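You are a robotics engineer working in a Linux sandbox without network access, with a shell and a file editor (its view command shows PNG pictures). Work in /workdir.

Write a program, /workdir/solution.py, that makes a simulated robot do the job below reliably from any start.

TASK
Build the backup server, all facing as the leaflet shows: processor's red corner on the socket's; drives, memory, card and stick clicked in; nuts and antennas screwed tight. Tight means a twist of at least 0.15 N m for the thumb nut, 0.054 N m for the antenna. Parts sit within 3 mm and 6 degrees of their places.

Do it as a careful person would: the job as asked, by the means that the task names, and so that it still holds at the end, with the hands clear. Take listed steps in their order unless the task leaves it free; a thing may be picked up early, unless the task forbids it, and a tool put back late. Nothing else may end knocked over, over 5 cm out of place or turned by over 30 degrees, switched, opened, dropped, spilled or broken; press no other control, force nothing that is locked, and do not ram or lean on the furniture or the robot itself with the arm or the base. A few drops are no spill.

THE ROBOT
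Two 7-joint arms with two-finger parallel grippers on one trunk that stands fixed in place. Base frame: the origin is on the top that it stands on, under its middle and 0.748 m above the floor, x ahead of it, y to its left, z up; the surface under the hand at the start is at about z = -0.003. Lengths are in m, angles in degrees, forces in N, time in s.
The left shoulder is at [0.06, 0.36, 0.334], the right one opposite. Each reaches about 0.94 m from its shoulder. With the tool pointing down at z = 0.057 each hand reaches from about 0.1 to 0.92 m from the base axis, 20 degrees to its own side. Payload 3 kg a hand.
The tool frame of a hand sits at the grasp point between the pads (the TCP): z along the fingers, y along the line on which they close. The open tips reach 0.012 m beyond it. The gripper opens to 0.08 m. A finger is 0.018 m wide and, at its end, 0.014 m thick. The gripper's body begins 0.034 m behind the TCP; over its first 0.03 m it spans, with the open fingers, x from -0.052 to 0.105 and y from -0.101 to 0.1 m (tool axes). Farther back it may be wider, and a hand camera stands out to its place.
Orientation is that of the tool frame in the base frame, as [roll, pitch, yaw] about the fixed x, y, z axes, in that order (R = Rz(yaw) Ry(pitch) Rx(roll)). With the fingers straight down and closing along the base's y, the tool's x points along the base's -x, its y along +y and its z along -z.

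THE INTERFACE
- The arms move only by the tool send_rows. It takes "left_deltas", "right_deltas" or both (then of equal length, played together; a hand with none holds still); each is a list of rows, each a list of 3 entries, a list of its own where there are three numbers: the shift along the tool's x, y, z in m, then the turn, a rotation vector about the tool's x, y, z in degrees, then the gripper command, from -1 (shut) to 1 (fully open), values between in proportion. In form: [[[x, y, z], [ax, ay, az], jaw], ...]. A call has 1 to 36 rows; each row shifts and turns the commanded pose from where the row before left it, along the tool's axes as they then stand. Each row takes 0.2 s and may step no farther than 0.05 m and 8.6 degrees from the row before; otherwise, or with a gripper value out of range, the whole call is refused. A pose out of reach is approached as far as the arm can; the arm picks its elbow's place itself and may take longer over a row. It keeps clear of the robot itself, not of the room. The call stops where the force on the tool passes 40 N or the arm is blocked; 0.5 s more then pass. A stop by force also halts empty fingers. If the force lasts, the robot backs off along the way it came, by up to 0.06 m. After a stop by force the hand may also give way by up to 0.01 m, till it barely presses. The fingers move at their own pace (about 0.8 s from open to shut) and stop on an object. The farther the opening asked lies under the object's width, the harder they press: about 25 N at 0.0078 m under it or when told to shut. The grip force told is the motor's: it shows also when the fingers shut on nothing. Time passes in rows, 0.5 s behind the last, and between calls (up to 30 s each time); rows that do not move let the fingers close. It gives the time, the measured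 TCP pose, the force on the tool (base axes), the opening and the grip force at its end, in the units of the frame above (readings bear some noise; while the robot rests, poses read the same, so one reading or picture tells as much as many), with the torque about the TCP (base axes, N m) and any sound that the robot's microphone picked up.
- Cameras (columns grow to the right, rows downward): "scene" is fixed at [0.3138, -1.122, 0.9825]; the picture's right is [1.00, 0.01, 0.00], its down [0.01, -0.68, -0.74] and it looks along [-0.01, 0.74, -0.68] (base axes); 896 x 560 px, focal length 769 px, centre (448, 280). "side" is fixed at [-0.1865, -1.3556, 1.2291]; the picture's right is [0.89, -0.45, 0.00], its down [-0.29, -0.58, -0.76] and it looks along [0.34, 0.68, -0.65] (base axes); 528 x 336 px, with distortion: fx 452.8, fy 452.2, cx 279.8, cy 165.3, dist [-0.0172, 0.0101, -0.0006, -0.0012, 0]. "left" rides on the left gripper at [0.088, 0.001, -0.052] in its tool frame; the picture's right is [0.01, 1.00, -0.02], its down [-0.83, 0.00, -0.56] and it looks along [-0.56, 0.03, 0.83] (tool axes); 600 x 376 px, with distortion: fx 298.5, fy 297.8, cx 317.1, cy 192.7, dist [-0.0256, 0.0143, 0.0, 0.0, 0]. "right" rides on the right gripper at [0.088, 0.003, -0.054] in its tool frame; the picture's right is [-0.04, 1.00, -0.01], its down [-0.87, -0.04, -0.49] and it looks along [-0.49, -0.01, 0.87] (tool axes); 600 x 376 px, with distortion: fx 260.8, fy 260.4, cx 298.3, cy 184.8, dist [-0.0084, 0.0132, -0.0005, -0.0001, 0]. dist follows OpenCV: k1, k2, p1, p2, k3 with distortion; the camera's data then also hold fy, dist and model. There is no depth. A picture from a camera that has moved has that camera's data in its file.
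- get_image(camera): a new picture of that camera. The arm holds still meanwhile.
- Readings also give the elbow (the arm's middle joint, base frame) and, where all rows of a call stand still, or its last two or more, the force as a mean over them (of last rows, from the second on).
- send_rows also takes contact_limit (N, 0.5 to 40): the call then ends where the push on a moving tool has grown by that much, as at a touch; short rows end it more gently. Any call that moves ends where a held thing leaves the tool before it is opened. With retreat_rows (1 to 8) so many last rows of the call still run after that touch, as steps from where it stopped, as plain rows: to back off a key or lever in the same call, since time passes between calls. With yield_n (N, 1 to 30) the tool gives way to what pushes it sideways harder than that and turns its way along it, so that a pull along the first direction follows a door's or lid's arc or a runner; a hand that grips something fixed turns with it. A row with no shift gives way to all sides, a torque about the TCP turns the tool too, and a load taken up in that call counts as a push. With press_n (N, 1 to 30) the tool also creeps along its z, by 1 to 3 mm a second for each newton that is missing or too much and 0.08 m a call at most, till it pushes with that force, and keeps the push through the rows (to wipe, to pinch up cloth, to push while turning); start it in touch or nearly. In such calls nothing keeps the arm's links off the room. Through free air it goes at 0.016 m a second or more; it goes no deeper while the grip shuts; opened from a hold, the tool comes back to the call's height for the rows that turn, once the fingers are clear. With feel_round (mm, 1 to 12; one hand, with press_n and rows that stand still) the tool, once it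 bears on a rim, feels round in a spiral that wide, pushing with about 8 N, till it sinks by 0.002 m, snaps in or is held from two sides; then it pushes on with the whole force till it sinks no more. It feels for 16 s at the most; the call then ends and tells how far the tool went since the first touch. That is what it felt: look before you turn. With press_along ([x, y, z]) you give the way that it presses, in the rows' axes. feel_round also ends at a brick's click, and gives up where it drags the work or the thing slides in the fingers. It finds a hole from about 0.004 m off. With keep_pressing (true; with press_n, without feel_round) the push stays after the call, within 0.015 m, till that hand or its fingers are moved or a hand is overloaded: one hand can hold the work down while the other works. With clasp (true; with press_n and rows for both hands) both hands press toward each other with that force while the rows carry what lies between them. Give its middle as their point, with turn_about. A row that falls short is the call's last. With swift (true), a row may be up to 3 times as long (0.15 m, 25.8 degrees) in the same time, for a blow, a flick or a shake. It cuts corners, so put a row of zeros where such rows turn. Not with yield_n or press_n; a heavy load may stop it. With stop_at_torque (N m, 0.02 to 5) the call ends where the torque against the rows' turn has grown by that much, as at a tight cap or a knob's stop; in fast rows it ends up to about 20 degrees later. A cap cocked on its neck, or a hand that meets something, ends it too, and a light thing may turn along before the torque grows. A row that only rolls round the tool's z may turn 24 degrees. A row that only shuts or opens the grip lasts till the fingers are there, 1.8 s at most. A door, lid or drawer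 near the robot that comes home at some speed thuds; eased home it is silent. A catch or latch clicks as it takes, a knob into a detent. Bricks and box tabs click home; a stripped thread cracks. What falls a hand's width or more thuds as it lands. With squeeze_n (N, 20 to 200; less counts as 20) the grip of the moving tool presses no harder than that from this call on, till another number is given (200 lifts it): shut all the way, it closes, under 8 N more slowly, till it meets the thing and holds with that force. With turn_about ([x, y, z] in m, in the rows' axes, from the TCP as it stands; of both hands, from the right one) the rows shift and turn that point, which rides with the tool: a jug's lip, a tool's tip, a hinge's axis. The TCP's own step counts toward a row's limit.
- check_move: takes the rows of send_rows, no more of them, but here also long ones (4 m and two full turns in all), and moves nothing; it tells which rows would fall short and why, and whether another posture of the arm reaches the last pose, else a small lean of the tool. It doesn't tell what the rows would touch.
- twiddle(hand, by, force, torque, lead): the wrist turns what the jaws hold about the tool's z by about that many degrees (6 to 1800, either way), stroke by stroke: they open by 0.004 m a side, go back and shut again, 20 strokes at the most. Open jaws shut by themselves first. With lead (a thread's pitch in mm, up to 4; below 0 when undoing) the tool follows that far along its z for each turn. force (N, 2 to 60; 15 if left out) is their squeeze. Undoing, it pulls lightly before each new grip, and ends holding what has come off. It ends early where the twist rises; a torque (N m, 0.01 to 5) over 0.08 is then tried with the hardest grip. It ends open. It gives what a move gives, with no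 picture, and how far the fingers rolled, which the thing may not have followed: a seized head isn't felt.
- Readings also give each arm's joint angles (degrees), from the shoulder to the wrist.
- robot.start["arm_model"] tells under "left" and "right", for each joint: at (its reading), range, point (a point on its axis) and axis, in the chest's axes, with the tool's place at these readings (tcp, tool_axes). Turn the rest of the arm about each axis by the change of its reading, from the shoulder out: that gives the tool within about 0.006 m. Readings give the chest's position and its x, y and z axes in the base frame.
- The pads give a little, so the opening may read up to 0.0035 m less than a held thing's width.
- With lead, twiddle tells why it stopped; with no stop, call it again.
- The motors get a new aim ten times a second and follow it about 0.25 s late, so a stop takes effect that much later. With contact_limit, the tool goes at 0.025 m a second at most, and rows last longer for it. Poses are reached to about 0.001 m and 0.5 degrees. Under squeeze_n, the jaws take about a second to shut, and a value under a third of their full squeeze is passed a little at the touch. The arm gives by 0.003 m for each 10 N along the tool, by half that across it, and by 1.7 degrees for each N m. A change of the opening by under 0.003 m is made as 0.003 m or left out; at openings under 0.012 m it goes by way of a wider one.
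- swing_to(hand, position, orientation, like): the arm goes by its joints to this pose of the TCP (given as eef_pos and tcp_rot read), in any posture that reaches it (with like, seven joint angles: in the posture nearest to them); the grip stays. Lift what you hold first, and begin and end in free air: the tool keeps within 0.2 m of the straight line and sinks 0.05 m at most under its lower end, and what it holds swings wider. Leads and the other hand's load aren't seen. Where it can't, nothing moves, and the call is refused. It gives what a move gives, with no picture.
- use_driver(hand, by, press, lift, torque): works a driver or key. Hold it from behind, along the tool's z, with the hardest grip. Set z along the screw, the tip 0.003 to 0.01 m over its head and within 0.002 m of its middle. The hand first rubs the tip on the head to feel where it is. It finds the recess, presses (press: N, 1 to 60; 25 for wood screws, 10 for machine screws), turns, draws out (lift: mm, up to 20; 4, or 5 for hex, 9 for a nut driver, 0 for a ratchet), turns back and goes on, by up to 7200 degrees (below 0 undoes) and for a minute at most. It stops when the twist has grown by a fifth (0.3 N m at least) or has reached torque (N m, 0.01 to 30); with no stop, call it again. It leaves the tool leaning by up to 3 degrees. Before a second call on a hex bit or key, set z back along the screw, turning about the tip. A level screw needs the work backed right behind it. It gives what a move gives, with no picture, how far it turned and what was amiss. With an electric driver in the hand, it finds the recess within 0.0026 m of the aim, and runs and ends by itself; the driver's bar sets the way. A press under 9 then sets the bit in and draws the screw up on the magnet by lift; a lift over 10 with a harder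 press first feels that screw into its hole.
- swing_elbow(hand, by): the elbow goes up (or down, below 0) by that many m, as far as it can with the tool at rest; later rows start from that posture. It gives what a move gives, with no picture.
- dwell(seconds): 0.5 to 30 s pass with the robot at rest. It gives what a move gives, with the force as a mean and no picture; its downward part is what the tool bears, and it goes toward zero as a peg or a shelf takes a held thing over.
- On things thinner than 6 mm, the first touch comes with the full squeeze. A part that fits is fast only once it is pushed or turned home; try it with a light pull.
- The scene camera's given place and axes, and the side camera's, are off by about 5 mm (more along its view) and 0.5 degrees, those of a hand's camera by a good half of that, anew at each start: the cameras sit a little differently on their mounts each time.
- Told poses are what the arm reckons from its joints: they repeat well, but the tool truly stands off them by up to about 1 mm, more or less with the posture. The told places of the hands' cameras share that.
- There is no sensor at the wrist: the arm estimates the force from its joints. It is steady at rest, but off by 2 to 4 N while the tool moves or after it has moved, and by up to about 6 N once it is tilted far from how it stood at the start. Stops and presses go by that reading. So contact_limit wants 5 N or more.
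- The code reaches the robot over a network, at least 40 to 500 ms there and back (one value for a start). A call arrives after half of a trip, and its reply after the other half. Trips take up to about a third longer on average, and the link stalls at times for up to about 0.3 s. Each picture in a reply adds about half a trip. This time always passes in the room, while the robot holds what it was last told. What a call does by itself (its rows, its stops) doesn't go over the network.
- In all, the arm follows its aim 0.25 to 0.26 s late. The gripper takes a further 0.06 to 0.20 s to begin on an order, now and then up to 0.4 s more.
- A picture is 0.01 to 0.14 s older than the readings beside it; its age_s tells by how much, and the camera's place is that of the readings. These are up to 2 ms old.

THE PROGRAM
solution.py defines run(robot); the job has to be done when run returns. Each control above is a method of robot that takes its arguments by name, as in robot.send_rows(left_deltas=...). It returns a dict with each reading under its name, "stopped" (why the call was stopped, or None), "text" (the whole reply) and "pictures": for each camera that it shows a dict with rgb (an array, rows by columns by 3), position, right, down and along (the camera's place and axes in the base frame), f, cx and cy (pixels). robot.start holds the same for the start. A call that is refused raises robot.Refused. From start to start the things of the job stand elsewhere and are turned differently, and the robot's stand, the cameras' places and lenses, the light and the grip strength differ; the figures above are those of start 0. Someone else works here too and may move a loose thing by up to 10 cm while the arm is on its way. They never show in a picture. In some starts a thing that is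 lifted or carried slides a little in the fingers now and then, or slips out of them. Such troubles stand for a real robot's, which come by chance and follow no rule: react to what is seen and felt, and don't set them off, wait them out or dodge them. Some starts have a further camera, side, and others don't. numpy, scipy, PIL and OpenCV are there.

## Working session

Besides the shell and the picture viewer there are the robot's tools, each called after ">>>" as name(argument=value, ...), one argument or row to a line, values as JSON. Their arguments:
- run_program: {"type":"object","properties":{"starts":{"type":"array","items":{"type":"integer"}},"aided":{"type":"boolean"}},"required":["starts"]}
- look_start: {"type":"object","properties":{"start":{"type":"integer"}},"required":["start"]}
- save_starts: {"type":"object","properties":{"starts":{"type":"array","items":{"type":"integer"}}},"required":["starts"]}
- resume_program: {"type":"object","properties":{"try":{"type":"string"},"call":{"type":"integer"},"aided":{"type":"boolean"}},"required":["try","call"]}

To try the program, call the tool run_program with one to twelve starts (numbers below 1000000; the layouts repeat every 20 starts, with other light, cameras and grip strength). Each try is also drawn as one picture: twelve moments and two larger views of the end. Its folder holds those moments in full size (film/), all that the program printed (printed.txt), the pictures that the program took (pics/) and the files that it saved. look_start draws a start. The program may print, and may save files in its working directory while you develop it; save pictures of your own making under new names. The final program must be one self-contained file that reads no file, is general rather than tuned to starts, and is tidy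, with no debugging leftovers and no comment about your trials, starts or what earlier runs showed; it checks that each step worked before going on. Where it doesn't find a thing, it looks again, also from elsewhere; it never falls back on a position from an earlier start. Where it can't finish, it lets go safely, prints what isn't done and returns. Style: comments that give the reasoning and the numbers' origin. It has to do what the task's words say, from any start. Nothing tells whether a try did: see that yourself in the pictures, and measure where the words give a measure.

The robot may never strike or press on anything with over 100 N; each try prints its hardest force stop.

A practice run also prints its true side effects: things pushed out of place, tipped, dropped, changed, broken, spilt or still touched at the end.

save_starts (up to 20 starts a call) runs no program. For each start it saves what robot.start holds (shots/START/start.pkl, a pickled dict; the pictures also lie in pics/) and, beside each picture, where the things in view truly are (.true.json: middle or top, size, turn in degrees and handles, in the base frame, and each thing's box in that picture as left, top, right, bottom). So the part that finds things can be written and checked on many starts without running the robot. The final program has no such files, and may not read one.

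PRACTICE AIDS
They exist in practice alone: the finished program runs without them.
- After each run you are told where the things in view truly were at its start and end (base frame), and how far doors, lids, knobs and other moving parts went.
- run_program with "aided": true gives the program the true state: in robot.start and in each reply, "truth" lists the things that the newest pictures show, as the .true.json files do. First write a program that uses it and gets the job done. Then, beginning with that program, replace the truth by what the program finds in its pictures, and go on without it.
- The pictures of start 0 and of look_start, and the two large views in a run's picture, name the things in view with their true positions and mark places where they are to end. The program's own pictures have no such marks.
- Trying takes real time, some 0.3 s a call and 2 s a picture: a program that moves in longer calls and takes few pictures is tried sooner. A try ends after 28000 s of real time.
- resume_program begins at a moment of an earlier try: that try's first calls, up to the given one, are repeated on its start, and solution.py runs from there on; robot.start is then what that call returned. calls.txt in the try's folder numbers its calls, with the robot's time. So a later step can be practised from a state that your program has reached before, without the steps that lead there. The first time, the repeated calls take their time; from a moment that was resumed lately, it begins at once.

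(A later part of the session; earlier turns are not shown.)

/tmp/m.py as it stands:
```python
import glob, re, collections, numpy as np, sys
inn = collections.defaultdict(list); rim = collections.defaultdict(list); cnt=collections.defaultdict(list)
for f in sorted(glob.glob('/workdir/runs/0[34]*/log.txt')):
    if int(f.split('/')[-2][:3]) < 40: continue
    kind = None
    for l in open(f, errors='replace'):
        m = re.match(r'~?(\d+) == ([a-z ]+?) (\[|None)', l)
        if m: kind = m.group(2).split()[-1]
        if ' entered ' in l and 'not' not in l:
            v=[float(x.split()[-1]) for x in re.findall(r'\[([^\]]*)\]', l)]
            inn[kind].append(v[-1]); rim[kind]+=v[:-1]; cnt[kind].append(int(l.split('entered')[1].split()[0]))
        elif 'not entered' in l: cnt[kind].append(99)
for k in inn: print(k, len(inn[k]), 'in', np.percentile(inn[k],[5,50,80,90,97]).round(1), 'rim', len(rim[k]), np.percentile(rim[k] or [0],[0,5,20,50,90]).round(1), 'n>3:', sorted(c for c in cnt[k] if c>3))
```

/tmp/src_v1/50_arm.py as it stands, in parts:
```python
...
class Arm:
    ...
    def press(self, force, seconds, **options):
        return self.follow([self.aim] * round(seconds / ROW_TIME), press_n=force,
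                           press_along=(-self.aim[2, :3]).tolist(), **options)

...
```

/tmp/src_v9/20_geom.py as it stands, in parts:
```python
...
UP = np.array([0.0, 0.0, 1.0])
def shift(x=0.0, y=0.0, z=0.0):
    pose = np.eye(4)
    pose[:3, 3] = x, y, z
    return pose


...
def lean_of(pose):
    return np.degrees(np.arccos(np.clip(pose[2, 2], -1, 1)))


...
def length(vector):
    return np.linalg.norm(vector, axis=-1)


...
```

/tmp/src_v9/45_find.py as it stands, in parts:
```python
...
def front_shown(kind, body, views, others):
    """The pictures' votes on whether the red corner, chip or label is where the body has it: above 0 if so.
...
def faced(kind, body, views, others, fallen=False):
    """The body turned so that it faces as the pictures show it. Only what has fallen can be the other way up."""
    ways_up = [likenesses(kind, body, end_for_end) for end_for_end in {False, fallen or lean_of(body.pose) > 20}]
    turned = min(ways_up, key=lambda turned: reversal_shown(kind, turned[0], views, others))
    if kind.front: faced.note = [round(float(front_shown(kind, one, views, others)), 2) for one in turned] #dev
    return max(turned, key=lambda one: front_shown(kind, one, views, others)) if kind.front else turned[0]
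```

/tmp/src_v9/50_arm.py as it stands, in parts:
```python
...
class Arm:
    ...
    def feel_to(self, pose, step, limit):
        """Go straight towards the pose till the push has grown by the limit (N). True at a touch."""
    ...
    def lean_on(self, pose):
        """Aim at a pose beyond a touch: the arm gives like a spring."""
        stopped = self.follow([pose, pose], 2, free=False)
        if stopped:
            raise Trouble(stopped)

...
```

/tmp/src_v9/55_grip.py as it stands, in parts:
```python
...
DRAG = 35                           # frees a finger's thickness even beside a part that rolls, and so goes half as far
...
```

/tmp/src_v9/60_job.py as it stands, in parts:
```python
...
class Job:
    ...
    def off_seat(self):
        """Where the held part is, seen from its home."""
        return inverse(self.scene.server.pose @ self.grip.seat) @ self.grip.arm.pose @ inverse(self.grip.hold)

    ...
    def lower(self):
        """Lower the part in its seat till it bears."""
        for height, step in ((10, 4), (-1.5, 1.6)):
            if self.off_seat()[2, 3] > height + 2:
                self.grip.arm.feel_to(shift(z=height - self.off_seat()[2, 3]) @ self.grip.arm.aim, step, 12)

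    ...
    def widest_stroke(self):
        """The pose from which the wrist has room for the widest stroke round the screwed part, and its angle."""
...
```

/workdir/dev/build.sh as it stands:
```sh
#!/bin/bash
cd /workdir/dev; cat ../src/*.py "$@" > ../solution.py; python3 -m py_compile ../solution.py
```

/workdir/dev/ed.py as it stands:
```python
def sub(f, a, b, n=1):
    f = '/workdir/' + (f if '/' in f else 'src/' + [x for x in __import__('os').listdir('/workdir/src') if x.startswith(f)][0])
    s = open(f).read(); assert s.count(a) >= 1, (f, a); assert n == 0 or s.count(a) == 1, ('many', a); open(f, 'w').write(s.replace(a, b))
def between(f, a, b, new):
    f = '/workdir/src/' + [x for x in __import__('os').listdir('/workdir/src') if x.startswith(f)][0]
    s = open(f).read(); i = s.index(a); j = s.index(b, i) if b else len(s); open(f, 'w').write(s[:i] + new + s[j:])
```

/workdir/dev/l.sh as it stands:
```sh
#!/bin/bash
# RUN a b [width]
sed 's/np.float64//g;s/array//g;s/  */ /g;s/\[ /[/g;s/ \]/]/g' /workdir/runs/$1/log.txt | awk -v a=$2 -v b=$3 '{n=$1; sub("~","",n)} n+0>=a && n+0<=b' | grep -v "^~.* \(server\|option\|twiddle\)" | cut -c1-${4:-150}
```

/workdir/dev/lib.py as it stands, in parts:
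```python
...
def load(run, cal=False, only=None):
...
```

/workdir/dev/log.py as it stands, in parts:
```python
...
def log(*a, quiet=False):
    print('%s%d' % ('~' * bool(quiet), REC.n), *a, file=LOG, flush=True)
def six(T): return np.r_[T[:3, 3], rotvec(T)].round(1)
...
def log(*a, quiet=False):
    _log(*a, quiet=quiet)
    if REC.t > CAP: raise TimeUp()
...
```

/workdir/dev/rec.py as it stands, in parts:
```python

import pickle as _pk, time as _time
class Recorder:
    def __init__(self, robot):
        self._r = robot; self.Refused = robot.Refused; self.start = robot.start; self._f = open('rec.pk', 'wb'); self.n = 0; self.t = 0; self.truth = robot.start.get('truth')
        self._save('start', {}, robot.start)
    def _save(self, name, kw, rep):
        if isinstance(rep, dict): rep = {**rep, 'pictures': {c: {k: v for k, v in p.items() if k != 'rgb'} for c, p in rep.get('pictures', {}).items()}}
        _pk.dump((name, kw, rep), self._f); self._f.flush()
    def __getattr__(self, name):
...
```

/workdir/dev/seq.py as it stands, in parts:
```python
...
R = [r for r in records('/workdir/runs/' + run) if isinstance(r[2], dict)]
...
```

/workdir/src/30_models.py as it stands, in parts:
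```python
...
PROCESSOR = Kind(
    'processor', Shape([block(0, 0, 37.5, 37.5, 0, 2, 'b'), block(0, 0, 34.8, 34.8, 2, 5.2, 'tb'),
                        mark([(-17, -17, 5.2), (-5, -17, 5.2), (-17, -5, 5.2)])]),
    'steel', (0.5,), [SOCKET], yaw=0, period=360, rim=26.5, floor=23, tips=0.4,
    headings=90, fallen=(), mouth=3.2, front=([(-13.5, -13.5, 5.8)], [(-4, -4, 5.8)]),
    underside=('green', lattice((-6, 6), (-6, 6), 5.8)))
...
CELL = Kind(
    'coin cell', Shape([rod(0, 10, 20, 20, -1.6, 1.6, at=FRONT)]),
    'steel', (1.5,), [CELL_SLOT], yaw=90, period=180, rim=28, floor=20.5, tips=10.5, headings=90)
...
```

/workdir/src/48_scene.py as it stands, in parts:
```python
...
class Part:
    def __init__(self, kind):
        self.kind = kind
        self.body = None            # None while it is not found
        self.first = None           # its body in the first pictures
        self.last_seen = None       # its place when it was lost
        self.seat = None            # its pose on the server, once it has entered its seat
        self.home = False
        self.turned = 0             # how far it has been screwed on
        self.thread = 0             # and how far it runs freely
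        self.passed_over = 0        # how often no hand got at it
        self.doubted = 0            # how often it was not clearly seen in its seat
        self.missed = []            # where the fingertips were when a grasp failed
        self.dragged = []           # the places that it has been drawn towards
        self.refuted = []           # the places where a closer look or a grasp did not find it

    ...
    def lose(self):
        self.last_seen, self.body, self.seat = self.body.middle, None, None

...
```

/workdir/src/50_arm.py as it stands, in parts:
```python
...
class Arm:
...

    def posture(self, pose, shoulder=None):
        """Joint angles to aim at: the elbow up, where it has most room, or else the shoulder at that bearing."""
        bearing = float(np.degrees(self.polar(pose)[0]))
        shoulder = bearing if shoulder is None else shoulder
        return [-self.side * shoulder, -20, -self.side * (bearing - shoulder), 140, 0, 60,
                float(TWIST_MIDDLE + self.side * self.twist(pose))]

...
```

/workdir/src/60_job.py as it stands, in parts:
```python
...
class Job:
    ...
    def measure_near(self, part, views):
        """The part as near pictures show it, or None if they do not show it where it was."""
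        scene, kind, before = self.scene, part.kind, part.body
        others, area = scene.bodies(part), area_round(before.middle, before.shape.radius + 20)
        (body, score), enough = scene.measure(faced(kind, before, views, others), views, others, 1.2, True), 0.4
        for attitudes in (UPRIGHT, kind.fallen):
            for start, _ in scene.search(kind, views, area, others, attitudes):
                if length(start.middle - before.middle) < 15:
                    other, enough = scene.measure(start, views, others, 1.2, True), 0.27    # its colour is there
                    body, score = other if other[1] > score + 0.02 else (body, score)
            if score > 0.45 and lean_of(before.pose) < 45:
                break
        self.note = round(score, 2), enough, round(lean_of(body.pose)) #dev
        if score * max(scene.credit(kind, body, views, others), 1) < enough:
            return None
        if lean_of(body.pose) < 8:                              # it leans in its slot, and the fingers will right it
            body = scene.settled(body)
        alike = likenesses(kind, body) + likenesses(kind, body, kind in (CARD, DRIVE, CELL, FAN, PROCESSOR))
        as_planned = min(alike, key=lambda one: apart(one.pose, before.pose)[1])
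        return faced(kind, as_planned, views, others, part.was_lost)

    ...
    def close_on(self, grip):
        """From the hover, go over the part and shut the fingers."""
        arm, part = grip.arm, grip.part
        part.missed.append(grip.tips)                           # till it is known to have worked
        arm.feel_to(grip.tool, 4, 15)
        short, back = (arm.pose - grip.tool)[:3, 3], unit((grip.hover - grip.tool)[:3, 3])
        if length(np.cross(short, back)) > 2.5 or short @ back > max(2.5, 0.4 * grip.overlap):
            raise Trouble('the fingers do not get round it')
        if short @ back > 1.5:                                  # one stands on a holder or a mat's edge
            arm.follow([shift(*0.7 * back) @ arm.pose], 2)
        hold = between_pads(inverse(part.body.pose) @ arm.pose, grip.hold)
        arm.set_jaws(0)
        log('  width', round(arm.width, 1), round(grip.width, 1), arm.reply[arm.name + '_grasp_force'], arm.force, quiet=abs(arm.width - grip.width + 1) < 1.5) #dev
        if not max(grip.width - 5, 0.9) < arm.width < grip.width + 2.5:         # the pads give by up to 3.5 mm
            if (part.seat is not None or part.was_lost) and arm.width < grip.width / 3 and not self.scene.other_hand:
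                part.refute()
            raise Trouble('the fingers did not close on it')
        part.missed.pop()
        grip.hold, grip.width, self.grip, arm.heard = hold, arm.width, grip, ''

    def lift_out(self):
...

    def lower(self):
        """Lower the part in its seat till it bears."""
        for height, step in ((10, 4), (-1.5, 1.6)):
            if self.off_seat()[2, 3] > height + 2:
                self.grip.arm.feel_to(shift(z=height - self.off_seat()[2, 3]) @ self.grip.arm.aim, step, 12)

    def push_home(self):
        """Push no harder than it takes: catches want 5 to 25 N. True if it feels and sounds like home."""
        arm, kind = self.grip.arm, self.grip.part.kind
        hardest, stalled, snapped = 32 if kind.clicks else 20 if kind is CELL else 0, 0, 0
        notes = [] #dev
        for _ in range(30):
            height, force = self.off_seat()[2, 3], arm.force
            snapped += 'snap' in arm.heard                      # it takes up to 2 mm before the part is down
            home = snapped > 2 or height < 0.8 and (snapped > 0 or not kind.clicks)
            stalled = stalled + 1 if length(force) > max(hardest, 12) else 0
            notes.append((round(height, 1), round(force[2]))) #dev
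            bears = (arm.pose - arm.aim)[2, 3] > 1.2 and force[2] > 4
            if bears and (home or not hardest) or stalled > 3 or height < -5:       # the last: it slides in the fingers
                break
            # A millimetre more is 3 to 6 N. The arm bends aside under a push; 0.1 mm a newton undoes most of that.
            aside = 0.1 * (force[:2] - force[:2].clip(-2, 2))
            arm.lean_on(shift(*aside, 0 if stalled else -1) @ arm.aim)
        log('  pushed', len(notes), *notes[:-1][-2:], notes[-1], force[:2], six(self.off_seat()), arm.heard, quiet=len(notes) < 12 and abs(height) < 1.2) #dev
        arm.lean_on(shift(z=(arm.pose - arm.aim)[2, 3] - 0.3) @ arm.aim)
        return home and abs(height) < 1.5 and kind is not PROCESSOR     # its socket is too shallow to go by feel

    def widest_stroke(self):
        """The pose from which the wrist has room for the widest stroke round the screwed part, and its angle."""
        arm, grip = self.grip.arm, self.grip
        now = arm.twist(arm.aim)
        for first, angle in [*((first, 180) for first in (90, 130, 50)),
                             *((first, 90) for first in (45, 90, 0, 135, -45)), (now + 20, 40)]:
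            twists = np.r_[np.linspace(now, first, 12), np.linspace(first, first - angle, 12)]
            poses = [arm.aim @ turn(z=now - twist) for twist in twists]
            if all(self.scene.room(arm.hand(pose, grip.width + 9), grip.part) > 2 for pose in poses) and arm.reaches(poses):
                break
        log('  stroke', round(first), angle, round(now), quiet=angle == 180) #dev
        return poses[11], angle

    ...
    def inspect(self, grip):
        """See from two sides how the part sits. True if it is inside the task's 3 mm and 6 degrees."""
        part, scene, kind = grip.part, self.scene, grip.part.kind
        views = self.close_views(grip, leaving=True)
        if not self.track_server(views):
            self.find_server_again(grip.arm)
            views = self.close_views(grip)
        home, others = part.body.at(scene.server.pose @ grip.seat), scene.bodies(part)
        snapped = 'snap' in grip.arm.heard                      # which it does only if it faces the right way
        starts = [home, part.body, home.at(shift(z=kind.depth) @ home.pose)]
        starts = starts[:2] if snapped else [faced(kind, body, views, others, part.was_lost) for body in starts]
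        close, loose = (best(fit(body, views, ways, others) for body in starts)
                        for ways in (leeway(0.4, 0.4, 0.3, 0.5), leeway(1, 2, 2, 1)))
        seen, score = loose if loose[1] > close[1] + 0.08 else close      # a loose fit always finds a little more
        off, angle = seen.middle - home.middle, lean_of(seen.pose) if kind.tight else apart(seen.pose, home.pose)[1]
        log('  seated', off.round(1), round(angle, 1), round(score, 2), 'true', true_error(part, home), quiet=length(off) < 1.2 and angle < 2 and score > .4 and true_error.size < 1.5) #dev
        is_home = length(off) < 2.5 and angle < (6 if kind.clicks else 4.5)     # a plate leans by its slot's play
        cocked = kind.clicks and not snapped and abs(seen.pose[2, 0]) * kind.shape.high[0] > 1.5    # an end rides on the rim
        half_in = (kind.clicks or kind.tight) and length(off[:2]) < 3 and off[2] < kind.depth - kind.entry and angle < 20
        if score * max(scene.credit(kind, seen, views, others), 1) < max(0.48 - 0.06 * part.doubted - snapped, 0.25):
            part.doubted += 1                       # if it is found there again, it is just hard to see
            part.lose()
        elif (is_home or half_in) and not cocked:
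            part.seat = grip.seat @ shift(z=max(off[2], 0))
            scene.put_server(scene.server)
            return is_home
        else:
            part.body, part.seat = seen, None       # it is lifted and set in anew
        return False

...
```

```bash
cd /workdir && f() { bash dev/l.sh 040_start$1 $2 $3 140 | grep -v "untwist\| pre \|broadside\|located\|held"; }; f 187 305 365; echo; f 190 245 300;echo; f 196 240 300; sed -i 's/< 33/< 40/' /tmp/m.py; python3 /tmp/m.py | grep "mod\|card\|stick\|proc"
```

```text
~314 width 2.5 3.5 39.2 [-0.9 -1.1 -0.4]
~321 entered 1 [-0.3 -0.2 -4.5]
~330 pushed 9 ((1.0), 21) ((1.0), 21) ((1.0), 21) [0. -4.] [0.5 0.5 1. 0.3 0.1 -0.1] 
~339 seated [0. -0.1 -0.4] 0.1 0.48 true [-0.6 0. 1.2] y-1 t0
339 TROUBLE it is not home
342 == coin cell None 668s
363 found coin cell 0.71 (([-2. , 0.71]), ([259.4, 26. , 14.9, 0.5, 0.1, -8.5]), '[-0.4 0.1 1.7] y0 t0')
363 SEAT

~252 entered 1 [-0.2 0.2 -4.5]
264 pushed 12 ((-3.6), 27) ((-4.4), 25) ((-5.6), 27) [-6. -8.3] [-4. -0.2 -5.6 0.2 -0.4 0.] 
273 seated [-2. -2.9 5.4] 8.0 0.56 true [-3.8 0.7 4.6] y0 t8
273 TROUBLE it is not home
276 == network card [301. -36. 51.] 449s
~289 width 56.4 56.5 44.7 [-0.9 -0.8 0.1]

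244 entered 8 [0.4 -0.5 -1.4] [0.3 -0.4 -1.3] [0.9 -0.7 -1.3]
263 pushed 19 ((-2.2), 33) ((-2.2), 33) ((-2.4), 34) [-1.7 -2.1] [2.7 0.5 -2.4 -0.1 -0.1 0.2] 
272 seated [0.6 1.5 2.7] 4.7 0.8 true [1.6 -0.4 1.7] y-1 t5
272 TROUBLE it is not home
275 == network card [266. 4. 37.] 438s
~288 width 51.6 51.5 30.6 [1.3 4.9 0.5]
processor 10 in [-3.3 -2.7 -2.4 -2.2 -1.9] rim 0 [0. 0. 0. 0. 0.] n>3: []
module 22 in [-3.1 -2.  -1.7 -1.6 -1.3] rim 6 [-1.4 -1.4 -1.3 -1.2 -0.2] n>3: [8, 10, 99]
card 12 in [-3.5 -2.  -1.3 -0.8  0.3] rim 12 [-1.5 -1.4 -1.4 -1.2 -0. ] n>3: [5, 7, 8, 11, 99, 99, 99]
stick 9 in [-3.7 -3.1 -2.7 -2.5 -2.4] rim 3 [0.2 0.2 0.2 0.3 0.4] n>3: []
```

```bash
cd /workdir && grep -ac "TROUBLE it is not home\|not entered" runs/039*/log.txt | sed 's/.*start//;s/.log.txt//' | tr '\n' ' '; echo; cat > /tmp/m2.py <<'E'
import glob, re, collections, numpy as np, sys, pickle
for d in sorted(glob.glob('/workdir/runs/040_*')):
    kind = None; want={}
    for l in open(d+'/log.txt', errors='replace'):
        m = re.match(r'~?(\d+) == ([a-z ]+?) (\[|None)', l)
        if m: kind = m.group(2).split()[-1]
        if ' entered ' in l and 'not' not in l and kind in ('module','card'): want[int(l.split()[0].strip('~'))]=kind[:3]+l.split('entered')[1].split()[0]+' '+l.split('[')[-1].split()[2].strip(']')
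    f=open(d+'/rec.pk','rb'); R=[]
    while True:
        try: name,kw,r=pickle.load(f)
        except Exception: break
        if isinstance(r,dict): R.append((kw,{k:v for k,v in r.items() if 'eef' in k or 'force' in k or 'stop' in k or 'width' in k or 'rot' in k}))
    out=[]
    for n,k in want.items():
        h='left' if 'left_deltas' in R[n][0] else 'right'; z0=R[n][1][h+'_eef_pos'][2]
        out.append(k+' w%d '%(1e3*R[n][1][h+'_gripper_width'])+' '.join('%.1f/%d%s'%(1e3*(z0-R[i][1][h+'_eef_pos'][2]),R[i][1][h+'_force'][2],'S' if R[i][1]['stopped'] else '') for i in range(n-1,n+2))[4:].lstrip('/'))
    print(d[-3:],' | '.join(out[:3]))
E
python3 /tmp/m2.py; python3 dev/seq.py 040_start196 228 248 230 c
```

```text
160:0 161:0 163:1 166:0 168:0 169:1 171:0 172:0 174:0 176:0 177:0 179:1 
181 mod1 -1.7 w70 1/1 0.0/10 2.6/1S | mod1 -1.8 w69 7/1 0.0/9 3.7/-3S | car3 -1.9 w5 0 0.0/11 3.0/0S
182 mod1 -3.1 w65 8/1 0.0/4 2.4/0S | mod1 -1.9 w65 1/0 0.0/8 1.8/4S | car7 -2.7 w4 1 0.0/8 3.3/-1S
184 mod1 -1.6 w62 2/0 0.0/10 2.1/1S | mod10 -2.4 w63 0 0.0/7 1.8/0S | car1 -1.9 w4 1/0 0.0/10 3.5/-2S
185 mod8 -0.8 w63 -1 0.0/-5S 0.1/-1S | mod1 -2.5 w63 9/1 0.0/6 2.5/0S | car3 -1.5 w4 0 0.0/7 2.2/0S
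187 mod1 -1.8 w70 8/0 0.0/7 2.7/-1S | mod1 -2.4 w70 6/0 0.0/7 1.7/0S
189 mod1 -1.8 w70 7/2 0.0/9 2.7/2S | mod1 -1.7 w2 8/3 0.0/7 0.1/2S | mod1 -3.1 w3 5/1 0.0/7 0.2/1S
190 mod3 -1.6 w70 0 0.0/11 1.9/-1S | mod1 -2. w70 7/0 0.0/1S 0.8/-1S | car1 -4.5 w5 3/0 0.0/0 4.1/4
192 mod1 -2.2 w69 7/0 0.0/8 4.0/-6S | mod1 -2.8 w70 7/1 0.0/7 2.2/1S | car1 -2.5 w5 8/-1 0.0/10 1.8/1S
196 mod1 -1.8 w64 2/1 0.0/7 2.6/0S | mod1 -2.2 w65 7/0 0.0/8 2.1/1S | car8 -1.3 w4 0 0.0/10 3.6/1S
199 mod1 -2.3 w66 4/0 0.0/6 1.9/1S | mod1 -2.1 w66 1/2 0.0/8 2.4/1S | car1 -2.2 w4 7/1 0.0/10 2.9/-2S
230 [0. 0. 0.] F[ 1  1 11] w4.6 ; 232 [-0.1 -0.   0.1] F[ 1  4 12] w4.6 ; 234 [0.1 0.3 0.2] F[ 0  1 11] w4.6 ; 236 [-0.4  0.2 -0.4] F[ 3  1 14] w4.6 ; 238 [ 0.2 -0.9 -0.4] F[0 3 2] w4.6 ; 240 [ 0.1  0.  -0.8] F[ 2 -3 13] w4.6 ; 242 [-1.5 -0.4  2.4] F[1 2 1] w4.6 ; 244 [0.1 0.4 0.1] F[ 0  0 10] w4.6 ; 245 [ 0.2  2.3 -3.5] F[0 6 2] w4.6 ; [-179.9, -50.0, -101.3] [ 60.  36.   5. 113. -13.  81.  -5.]
```

```bash
cd /workdir && cat > /tmp/m3.py <<'E'
import glob, re, collections, numpy as np, sys, pickle
for d in sorted(glob.glob('/workdir/runs/040_*')):
    kind = None; want={}; P=pickle.load(open(d+'/cal.pk','rb'))[0][:3,:3]
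    for l in open(d+'/log.txt', errors='replace'):
        m = re.match(r'~?(\d+) == ([a-z ]+?) (\[|None)', l)
        if m: kind = m.group(2).split()[-1]
        if ' entered ' in l and 'not' not in l and kind in ('card',): want[int(l.split()[0].strip('~'))]=int(l.split('entered')[1].split()[0])
    f=open(d+'/rec.pk','rb'); R=[]
    while True:
        try: name,kw,r=pickle.load(f)
        except Exception: break
        if isinstance(r,dict): R.append((kw,{k:v for k,v in r.items() if k not in ('truth','text','pictures')}))
    for n,k in list(want.items())[:1]:
        h='left' if 'left_deltas' in R[n][0] else 'right'
        T=lambda i:(np.array(R[i][1][h+'_ft_torque'])@P)[1]
        print(d[-3:],k,'lean',round(max(abs(R[n][1][h+'_tcp_rot'][1]),180-abs(R[n][1][h+'_tcp_rot'][0]))),' '.join('%.2f>%.2f/%d'%(T(i-1),T(i),R[i][1][h+'_force'][2]) for i in range(n-2*min(k-1,3),n+1,2)),'| then',' '.join('%.2f/%d'%(T(i),R[i][1][h+'_force'][2]) for i in range(n+1,n+8)))
E
python3 /tmp/m3.py;  f() { bash dev/l.sh 040_start$1 $2 $3 140 | grep -v "untwist\| pre \|broadside\|held \|TROUBLE stopped"; }; f 187 895 1125
```

```text
181 3 lean 50 -0.13>-0.07/12 -0.06>-0.16/9 -0.06>-0.08/11 | then -0.07/0 -0.07/-1 -0.07/2 -0.04/6 -0.01/9 0.01/13 -0.05/15
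182 7 lean 50 -0.11>-0.14/3 0.06>0.03/13 0.03>-0.10/3 -0.06>-0.26/8 | then -0.25/-1 -0.26/2 -0.25/5 -0.24/8 -0.24/12 -0.21/15 -0.20/17
184 1 lean 50 0.32>0.45/10 | then 0.44/-2 0.50/-3 0.50/1 0.48/4 0.47/8 0.43/12 0.41/15
185 3 lean 50 -0.28>-0.19/10 -0.16>-0.16/0 -0.12>-0.32/7 | then -0.24/0 -0.30/1 -0.30/4 -0.34/7 -0.34/11 -0.31/14 -0.30/17
189 1 lean 30 0.07>-0.08/6 | then -0.10/-4 -0.07/-2 -0.06/1 -0.04/6 -0.08/8 -0.02/13 0.00/16
190 1 lean 55 -0.14>-0.11/0 | then -0.09/4 -0.11/8 -0.10/11 -0.06/14 -0.06/18 -0.06/21 -0.07/21
192 1 lean 15 -0.19>-0.39/10 | then -0.17/1 -0.24/5 -0.19/9 -0.26/15 -0.26/19 -0.30/18 -0.13/18
196 8 lean 50 -0.16>-0.22/1 -0.15>-0.07/12 0.07>0.01/0 -0.01>-0.13/10 | then -0.13/1 -0.14/5 -0.11/8 -0.11/12 -0.10/15 -0.09/18 -0.06/20
199 1 lean 30 -0.02>-0.08/10 | then 0.13/-2 0.03/3 0.01/6 0.11/9 0.09/13 0.11/16 0.06/19
~895 pushed 3 ((0.9), 15) ((0.8), 12) ((0.7), 6) [-6. -1.4] [-1.2 -0.8 0.7 -0.3 0.4 -0.3] snap
898 == hard drive [375. -252. 55.] 1875s
~909 located 3 [0.2 0.8 -0. 0. -0. 0.5] 0.55 0.27 0 [-0.2 -1. -0.] y0 t0 [0.19, -0.17]
~914 width 73.1 73.0 39.7 [-0.1 0. 0.5]
917 server 1 [1.4 -0.2 0. -0. 0. -0.2] [(0.41), (0.35)]
~921 entered 1 [0.4 -0.1 -4.8]
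927 STOP stopped in row 2 (right hand): the force on the tool passed its limit at 40 N (the readings are from after the None [289. -88. 113.
939 seated [0.5 0.5 1.6] 180.0 0.58 true [1.1 0. 2.1] y0 t0
939 == hard drive [288. -87. 69.] 1950s
939 option (91, (9.2)) right w 73 lean 0 along 0
~950 located 3 [-0.5 0.3 0.2 0.1 0.2 0.1] 0.56 0.4 0 [-0.3 0.3 0.4] y180 t0 [0.0, -0.04]
~955 width 73.1 73.0 39.0 [-0.3 0.2 2.3]
962 server 2 [0. 0.1 -0.1 -0. 0. -0.1] [(0.4), (0.19)]
~964 entered 1 [0.4 -0. -4.]
982 pushed 17 ((-3.6), 27) ((-4.7), 28) ((-6.0), 26) [-2.9 -2.7] [0.1 2. -6. 0.4 -0.2 0.1] 
991 seated [0.3 -0.4 0.7] 179.9 0.63 true [0.3 -0.6 0.2] y-180 t0
991 TROUBLE it is not home
992 == hard drive [288. -88. 69.] 2038s
992 option (91, (8.5)) right w 73 lean 0 along 0
1000 located 2 [-0.1 0.1 -3.9 -0. 0.2 0.2] 0.52 0.4 0 [-0.1 0.1 3.4] y0 t0 [0.0, -0.27]
~1005 width 73.1 73.0 38.7 [0.1 0.6 1.9]
1010 == hard drive None 2068s
1028 found hard drive 0.61 (([-2. , 0.61]), ([288.3, -87.3, 18.3, -0.3, -0.7, 171.2]), '[-1. 0.2 -0.6] y0 t0')
1028 option (92, (11.7)) right w 73 lean 1 along 0
~1036 located 2 [-0.2 0.6 -0.5 0.5 -0.2 0.] 0.62 0.4 0 [-0.6 -0.1 -0.1] y0 t0 [0.0, -0.28]
~1041 width 73.1 73.0 38.7 [-0.4 -0.2 1.9]
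1044 == hard drive None 2141s
1062 found hard drive 0.6 (([-2. , 0.6]), ([288.5, -87.5, 17.1, -0.1, -0.6, 171.4]), '[-0.6 0. -1.3] y0 t0')
1062 option (92, (10.0)) right w 73 lean 0 along 0
1070 located 2 [-0.3 0.5 -4.7 0.4 -0.1 -0.2] 0.59 0.4 0 [-0.2 -0.1 3.4] y0 t0 [0.0, -0.27]
~1075 width 73.1 73.0 38.9 [-2.7 -0.9 5.9]
1080 == hard drive None 2218s
1098 found hard drive 0.59 (([-2. , 0.59]), ([288.9, -88. , 18.4, 0.4, 0. , 171.5]), '[-0.8 -0.1 -0.6] y-1 t0')
1098 option (92, (11.2)) right w 73 lean 0 along 0
1106 located 2 [-0.9 -0.4 -6. -0.1 0.3 -0.2] 0.59 0.4 0 [-0.1 0.2 5.4] y0 t0 [0.0, -0.27]
~1111 width 73.1 73.0 39.3 [0.5 0.8 1.5]
1118 server 2 [-0.1 0.1 -0.1 -0. 0. -0.1] [(0.42), (0.19)]
~1120 entered 1 [-0.5 0. -4.3]
```

```bash
cd /workdir && python3 dev/seq.py 040_start196 244 262 244 | sed 's/w[0-9.]* //g;s/  */ /g'; python3 dev/seq.py 040_start190 251 263 252 | sed 's/w[0-9.]* //g;s/  */ /g'; grep -n -A5 "^CARD = " src/30_models.py; sed -n 160,196p src/45_find.py
```

```text
244 [0. 0. 0.] F[ 0 0 10] ; 245 [ 0. 1.8 -3.6] F[0 6 2] ; 246 [-0.1 1.8 -3.5] F[0 5 5] ; 247 [-0.1 1.8 -3.6] F[0 3 9] ; 248 [-0.1 1.8 -3.6] F[ 0 2 12] ; 249 [-0.1 1.9 -3.6] F[-1 2 15] ; 250 [-0. 2. -3.7] F[-1 1 18] ; 251 [ 0.1 2.2 -3.9] F[-1 0 21] ; 252 [ 0.1 2.2 -3.9] F[-1 0 21] ; 253 [ 0.1 1.9 -4.1] F[-1 -1 23] ; 254 [ 0.1 2. -4.3] F[-2 -3 27] ; 255 [ 0.2 2. -4.5] F[-2 -4 31] ; 256 [-0. 2.2 -5.5] F[ 0 -3 32] ; 257 [-0. 2.2 -5.6] F[ 0 -3 32] ; 258 [-0. 2.6 -6.9] F[-3 -2 33] ; 259 [-0. 2.6 -6.9] F[ 0 -2 32] ; 260 [-0.7 2.7 -7.6] F[-1 -3 33] ; 261 [-0.7 2.7 -7.6] F[-1 -3 33] ; 262 [-0.5 2.6 -7.6] F[-1 -3 33] ; [-179.9, -49.8, -101.2] [ 60. 36. 6. 113. -13. 81. -4.]
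251 [ 0.1 -0.3 21.3] F[ 0 -5 0] ; 252 [0. 0. 0.] F[ 0 -4 0] ; 253 [-0.1 0.1 -4.1] F[ 0 -4 4] ; 254 [-0.1 0.1 -4.1] F[ 1 -7 8] ; 255 [-0.1 -0.1 -4.3] F[ 0 -6 11] ; 256 [ 0. -0.2 -4.4] F[ 0 -7 14] ; 257 [-0. -0.4 -4.5] F[ 0 -8 18] ; 258 [ 0.2 -0.8 -4.9] F[-1 -6 21] ; 259 [ 0.2 -0.9 -5. ] F[-1 -6 21] ; 260 [ 0.2 -1.4 -5.5] F[-1 -7 24] ; 261 [ 0.2 -1.9 -5.9] F[-1 -9 26] ; 262 [ 0. -3.5 -7.5] F[ 0 -10 27] ; 263 [ 0.4 -4.3 -8.3] F[ 0 -10 25] ; [179.8, -55.1, -120.6] [ 48. 36. 7. 112. -6. 87. 1.]
104:CARD = Kind(
105-    'network card', Shape([block(0, 0, 54, 3, 0, 48), block(0, 27, 25.5, 23, 1.5, 4, 't', FRONT)]),
106-    'red', (3,), [CARD_SLOT], yaw=90, period=360, rim=29, floor=21, tips=27,
107-    headings=90, mouth=2.8, clicks=True, ends=(45.5, 2.5),
108-    front=(lattice((-20, 20), -1.8, (24, 34, 43)), lattice((-7, 7), -4.3, (24, 33))))
109-CELL = Kind(
    """The pictures' votes on whether the red corner, chip or label is where the body has it: above 0 if so.

    A near picture from straight ahead gives some 0.3 either way, one from aside or afar less.
    """
    normal, halfway = (UP, 0.25) if kind is PROCESSOR else (FRONT[:3, 2], 0.6)
    return sum(weight * np.clip(more - halfway, -0.4, 0.4)
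               for weight, more in tinted(body, 'red', kind.front, normal, views, others))


def reversal_shown(kind, body, views, others):
    """The votes for an underside on the body's top, or its contacts, plug or label at its other end."""
    if kind.underside:
        return sum(weight * np.clip(more - 0.2, -0.3, 0.3)
                   for weight, more in tinted(body, kind.underside[0], kind.underside[1:], UP, views, others))
    votes = 0.0
    for side in (-1, 1) if kind.ends else ():
        spots = [lattice(kind.shape.high[0] * np.linspace(-0.5, 0.5, 5), side * (kind.shape.high[1] + 0.3), height)
                 for height in kind.ends]
        votes -= sum(weight * more for weight, more in tinted(body, 'red', spots, (0, side, 0), views, others)
                     if abs(more) > 0.3)                # a drive's plain back says nothing
    return votes


def likenesses(kind, body, end_for_end=False):
    """The body in each of its turns that leave its outline as it is."""
    middle = shift(*kind.shape.middle[2] * body.scale * UP)
    return [body.at(body.pose @ middle @ turn(y=180 * end_for_end) @ turn(z=angle) @ inverse(middle))
            for angle in range(0, 360, 90 if kind is PROCESSOR else min(kind.period, 180))]


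def faced(kind, body, views, others, fallen=False):
    """The body turned so that it faces as the pictures show it. Only what has fallen can be the other way up."""
    ways_up = [likenesses(kind, body, end_for_end) for end_for_end in {False, fallen or lean_of(body.pose) > 20}]
    turned = min(ways_up, key=lambda turned: reversal_shown(kind, turned[0], views, others))
    if kind.front: faced.note = [round(float(front_shown(kind, one, views, others)), 2) for one in turned] #dev
    return max(turned, key=lambda one: front_shown(kind, one, views, others)) if kind.front else turned[0]
```

```bash
cd /workdir && cat > /tmp/e.py <<'E'
exec(open('/workdir/dev/ed.py').read())
sub('50', '''    def posture(self, pose, shoulder=None):''', '''    def press(self, upon, depth):
        """Push straight down on the line under that pose, aiming `depth` under the present height.

        The arm gives twice as much along the tool as across it, so a leaning tool has to aim aside, too.
        """
        give = UP + upon[2, 2] * upon[:3, 2]
        self.lean_on(shift(*(self.pose - upon)[2, 3] * UP - depth * give / give[2]) @ upon)

    def posture(self, pose, shoulder=None):''')
between('60', "    def lower(self):", "    def widest_stroke(self):", '''    def lower(self):
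        """Lower the part in its seat till it bears. That touch would bend a leaning hand aside, and cock a plate."""
        arm = self.grip.arm
        for height, step in ((10, 4), (-1.5, 1.6))[:1 if self.grip.part.kind.clicks and lean_of(arm.aim) < 160 else 2]:
            if self.off_seat()[2, 3] > height + 2:
                arm.feel_to(shift(z=height - self.off_seat()[2, 3]) @ arm.aim, step, 12)

    def push_home(self):
        """Push no harder than it takes: catches want 5 to 25 N. True if it feels and sounds like home."""
        arm, kind, upon, aside = self.grip.arm, self.grip.part.kind, self.grip.arm.aim, np.zeros(2)
        hardest, stalled, snapped = 32 if kind.clicks else 20 if kind is CELL else 0, 0, 0
        notes = [] #dev
        for _ in range(40):
            height, force, lag = self.off_seat()[2, 3], arm.force, (arm.pose - arm.aim)[2, 3]
            snapped += 'snap' in arm.heard                      # it takes up to 2 mm before the part is down
            home = snapped > 2 or height < 0.8 and (snapped > 0 or not kind.clicks)
            stalled = stalled + 1 if length(force) > max(hardest, 12) else 0
            notes.append((round(height, 1), round(force[2]))) #dev
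            bears = lag > 1.2 and force[2] > 4
            if bears and (home or not hardest) or stalled > 3 or height < -5:       # the last: it slides in the fingers
                break
            aside = np.clip(aside + 0.1 * (force[:2] - force[:2].clip(-2, 2)), -0.7, 0.7)   # as the seat guides it
            arm.press(shift(*aside) @ upon, lag + (not stalled))                    # a millimetre more is 3 to 6 N
        log('  pushed', len(notes), *notes[:-1][-2:], notes[-1], force[:2], six(self.off_seat()), arm.heard, 'lean', round(180 - lean_of(upon)), quiet=len(notes) < 20 and abs(height) < 1.2) #dev
        arm.press(shift(*aside) @ upon, 0.3)
        return home and abs(height) < 1.5 and kind is not PROCESSOR     # its socket is too shallow to go by feel

''')
sub('45', '''def faced(kind, body, views, others, fallen=False):
    """The body turned so that it faces as the pictures show it. Only what has fallen can be the other way up."""
''', '''def faced(kind, body, views, others, fallen=False, trust=0.0):
    """The body turned so that it faces as the pictures show it, with `trust` votes for the way that it faces now.

    Only what has fallen can be the other way up.
    """
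''')
sub('45', '''    return max(turned, key=lambda one: front_shown(kind, one, views, others)) if kind.front else turned[0]
''', '''    if not kind.front:
        return turned[0]
    return max(turned, key=lambda one: front_shown(kind, one, views, others) + trust * (one is turned[0]))
''')
sub('48', "        self.doubted = 0 ", "        self.trust = 0.0            # in the way that it faces, once it has been taken\n        self.doubted = 0 ")
sub('48', "        self.last_seen, self.body, self.seat = self.body.middle, None, None", "        self.last_seen, self.body, self.seat, self.trust = self.body.middle, None, None, 0.0")
sub('60', "        return faced(kind, as_planned, views, others, part.was_lost)", "        return faced(kind, as_planned, views, others, part.was_lost, part.trust)")
sub('60', "[faced(kind, body, views, others, part.was_lost) for body in starts]", "[faced(kind, body, views, others, part.was_lost, part.trust) for body in starts]")
sub('60', "        part.missed.pop()\n", "        part.missed.pop()\n        part.trust = 0.15\n")
E
python3 /tmp/e.py; grep -n "^def shift" -A4 src/20_geom.py; grep -ah " located " runs/0[34][0-9]_*/log.txt | grep -a ", " | tail -600 | sed 's/.* y\(-\?[0-9]*\) t[0-9]* \[/\1 /;s/[],]//g' | awk 'NF==3{d=$2-$3; if(d<0)d=-d; w=($1>90||$1<-90); if(d<0.15||w) printf "%.2f%s ", d, w?"W":""}'; f() { bash dev/l.sh 040_start$1 $2 $3 140 | grep -v "untwist\| pre \|broadside\|held \|TROUBLE stopped"; }; echo; f 192 120 262; f 190 150 170; f 199 425 437
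```

```text
9:def shift(x=0.0, y=0.0, z=0.0):
10-    pose = np.eye(4)
11-    pose[:3, 3] = x, y, z
12-    return pose
13-
0.30W 0.31W 0.75W 0.00 0.09 0.23W 0.00W 0.00W 0.00W 0.36W 0.36W 0.25W 0.07W 0.31W 0.00W 0.39W 0.00W 0.00 0.80W 0.80W 0.09W 0.00 0.06 0.00 0.00W 0.80W 0.00W 0.00W 0.00 0.00 0.12W 0.40W 0.20W 0.58W 0.00 0.00 0.42W 0.00 0.00W 0.00W 0.00W 0.00W 0.00W 0.00W 0.00W 0.00W 0.68W 0.00W 0.15W 0.10W 0.00 0.04W 
121 == processor None 197s
143 found processor 0.91 (([-1. , 0.91]), ([290.3, 261. , 4.4, -144. , 108. , 0.]), '[-0.1 0.2 -0.3] y180 t180')
147 pick (16, (5.6)) right w 39 lean 0 [0. -0. -6.9 -0. -0. -90.]
154 located 2 [0.2 -0. -1.1 1.2 2.2 0.3] 0.66 0.27 178 [-0.5 0.3 0.8] y-180 t180 [0.0, 0.0, 0.0, 0.0]
~159 width 37.6 39.0 25.6 [-0.5 -1.3 2.8]
183 open place [210. 240. 2.]
187 TROUBLE no hand gets it to its seat
190 == processor [210. 241. 3.] 296s
191 pick (38, (9.3)) right w 39 lean 15 [-7.5 -0. -8.8 -0. 15. 0.]
198 located 2 [0.8 -0.2 0.2 -0.2 -0.1 -0.2] 0.76 0.27 180 [-0.2 -0.4 0.8] y180 t180 [0.0, 0.0, 0.0, 0.0]
~203 width 37.6 39.0 26.2 [0.9 -2.3 1.2]
209 open place [440. -30. 2.]
214 TROUBLE no hand gets it to its seat
217 == processor [440. -30. 3.] 351s
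218 pick (12, (8.1)) right w 39 lean 0 [0. -0. -6.9 0. 0. 90.]
224 located 2 [-0.5 -0.2 0.5 -1.6 0.4 -0.5] 0.71 0.27 178 [-0.5 0.1 -0.6] y179 t180 [0.0, 0.0, 0.0, 0.0]
~229 width 37.6 39.0 26.4 [-0.7 -1.5 2.]
233 meeting 39 [0. 0. 13.8 -179.3 0. 15.7] [379.9 7.5 329.3 -66.1 -83.2 -78.]
241 offered 2 [-0. -4.5 2.7 3.3 -0.6 0.] 0.57 [-0.5 -0.6 -0.8] y-180 t96
245 TROUBLE it is the other way round
246 == processor [374. 13. 328.] 403s
251 meeting 39 [0. 0. 13.8 0. 170. 0.] [379.9 7.5 329.3 -77.9 63.7 57.]
258 offered 2 [0.3 4.7 2.7 -3.5 0.2 -0.] 0.63 [0.3 0.1 -0.] y-1 t96
~262 width 37.6 39.0 25.9 [1.8 0. -2.]
~150 width 70.9 71.0 44.0 [-1.4 -1.1 -0.1]
163 TROUBLE the hand fell short
165 == memory module [247. 19. 63.] 270s
~427 width 19.2 21.5 35.0 [-0.2 0.4 0.3]
430 open place [450. 220. 6.]
433 STOP stopped in row 16 (left hand): the force on the tool passed its limit at 40 N (the readings are from after the None [450. 220. 16.]
435 TROUBLE no hand gets it to its seat
```

```bash
cd /workdir && bash dev/build.sh rec.py log.py; python3 dev/names.py | grep -v "REC\|LOG"; cp -r src /tmp/src_v10; cat > dev/tr.sh <<'E'
#!/bin/bash
for r in /workdir/runs/$1_*; do echo "== ${r##*start} $(tail -1 $r/printed.txt | cut -c1-60)"; grep -a "STOP\|TROUBLE\|VERDICT\|GIVEN\|not entered\|TIGHT\|MOVED\|DRAG\|Trace" $r/log.txt | sed "s/np.float64//g;s/stopped in row//;s/the force on the tool//;s/(the readings are from after the//;s/the commanded pose is now the measured one//;s/('antenna', ., 'missing'),\?//g;s/  */ /g" | grep -v "TROUBLE [0-9]\|VERDICT \(good\|\[ *\]\)" | cut -c1-120 | head -${2:-12}; done
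E
```

```text
unused ['_time']
attrs {'sum'}
unused methods []
```

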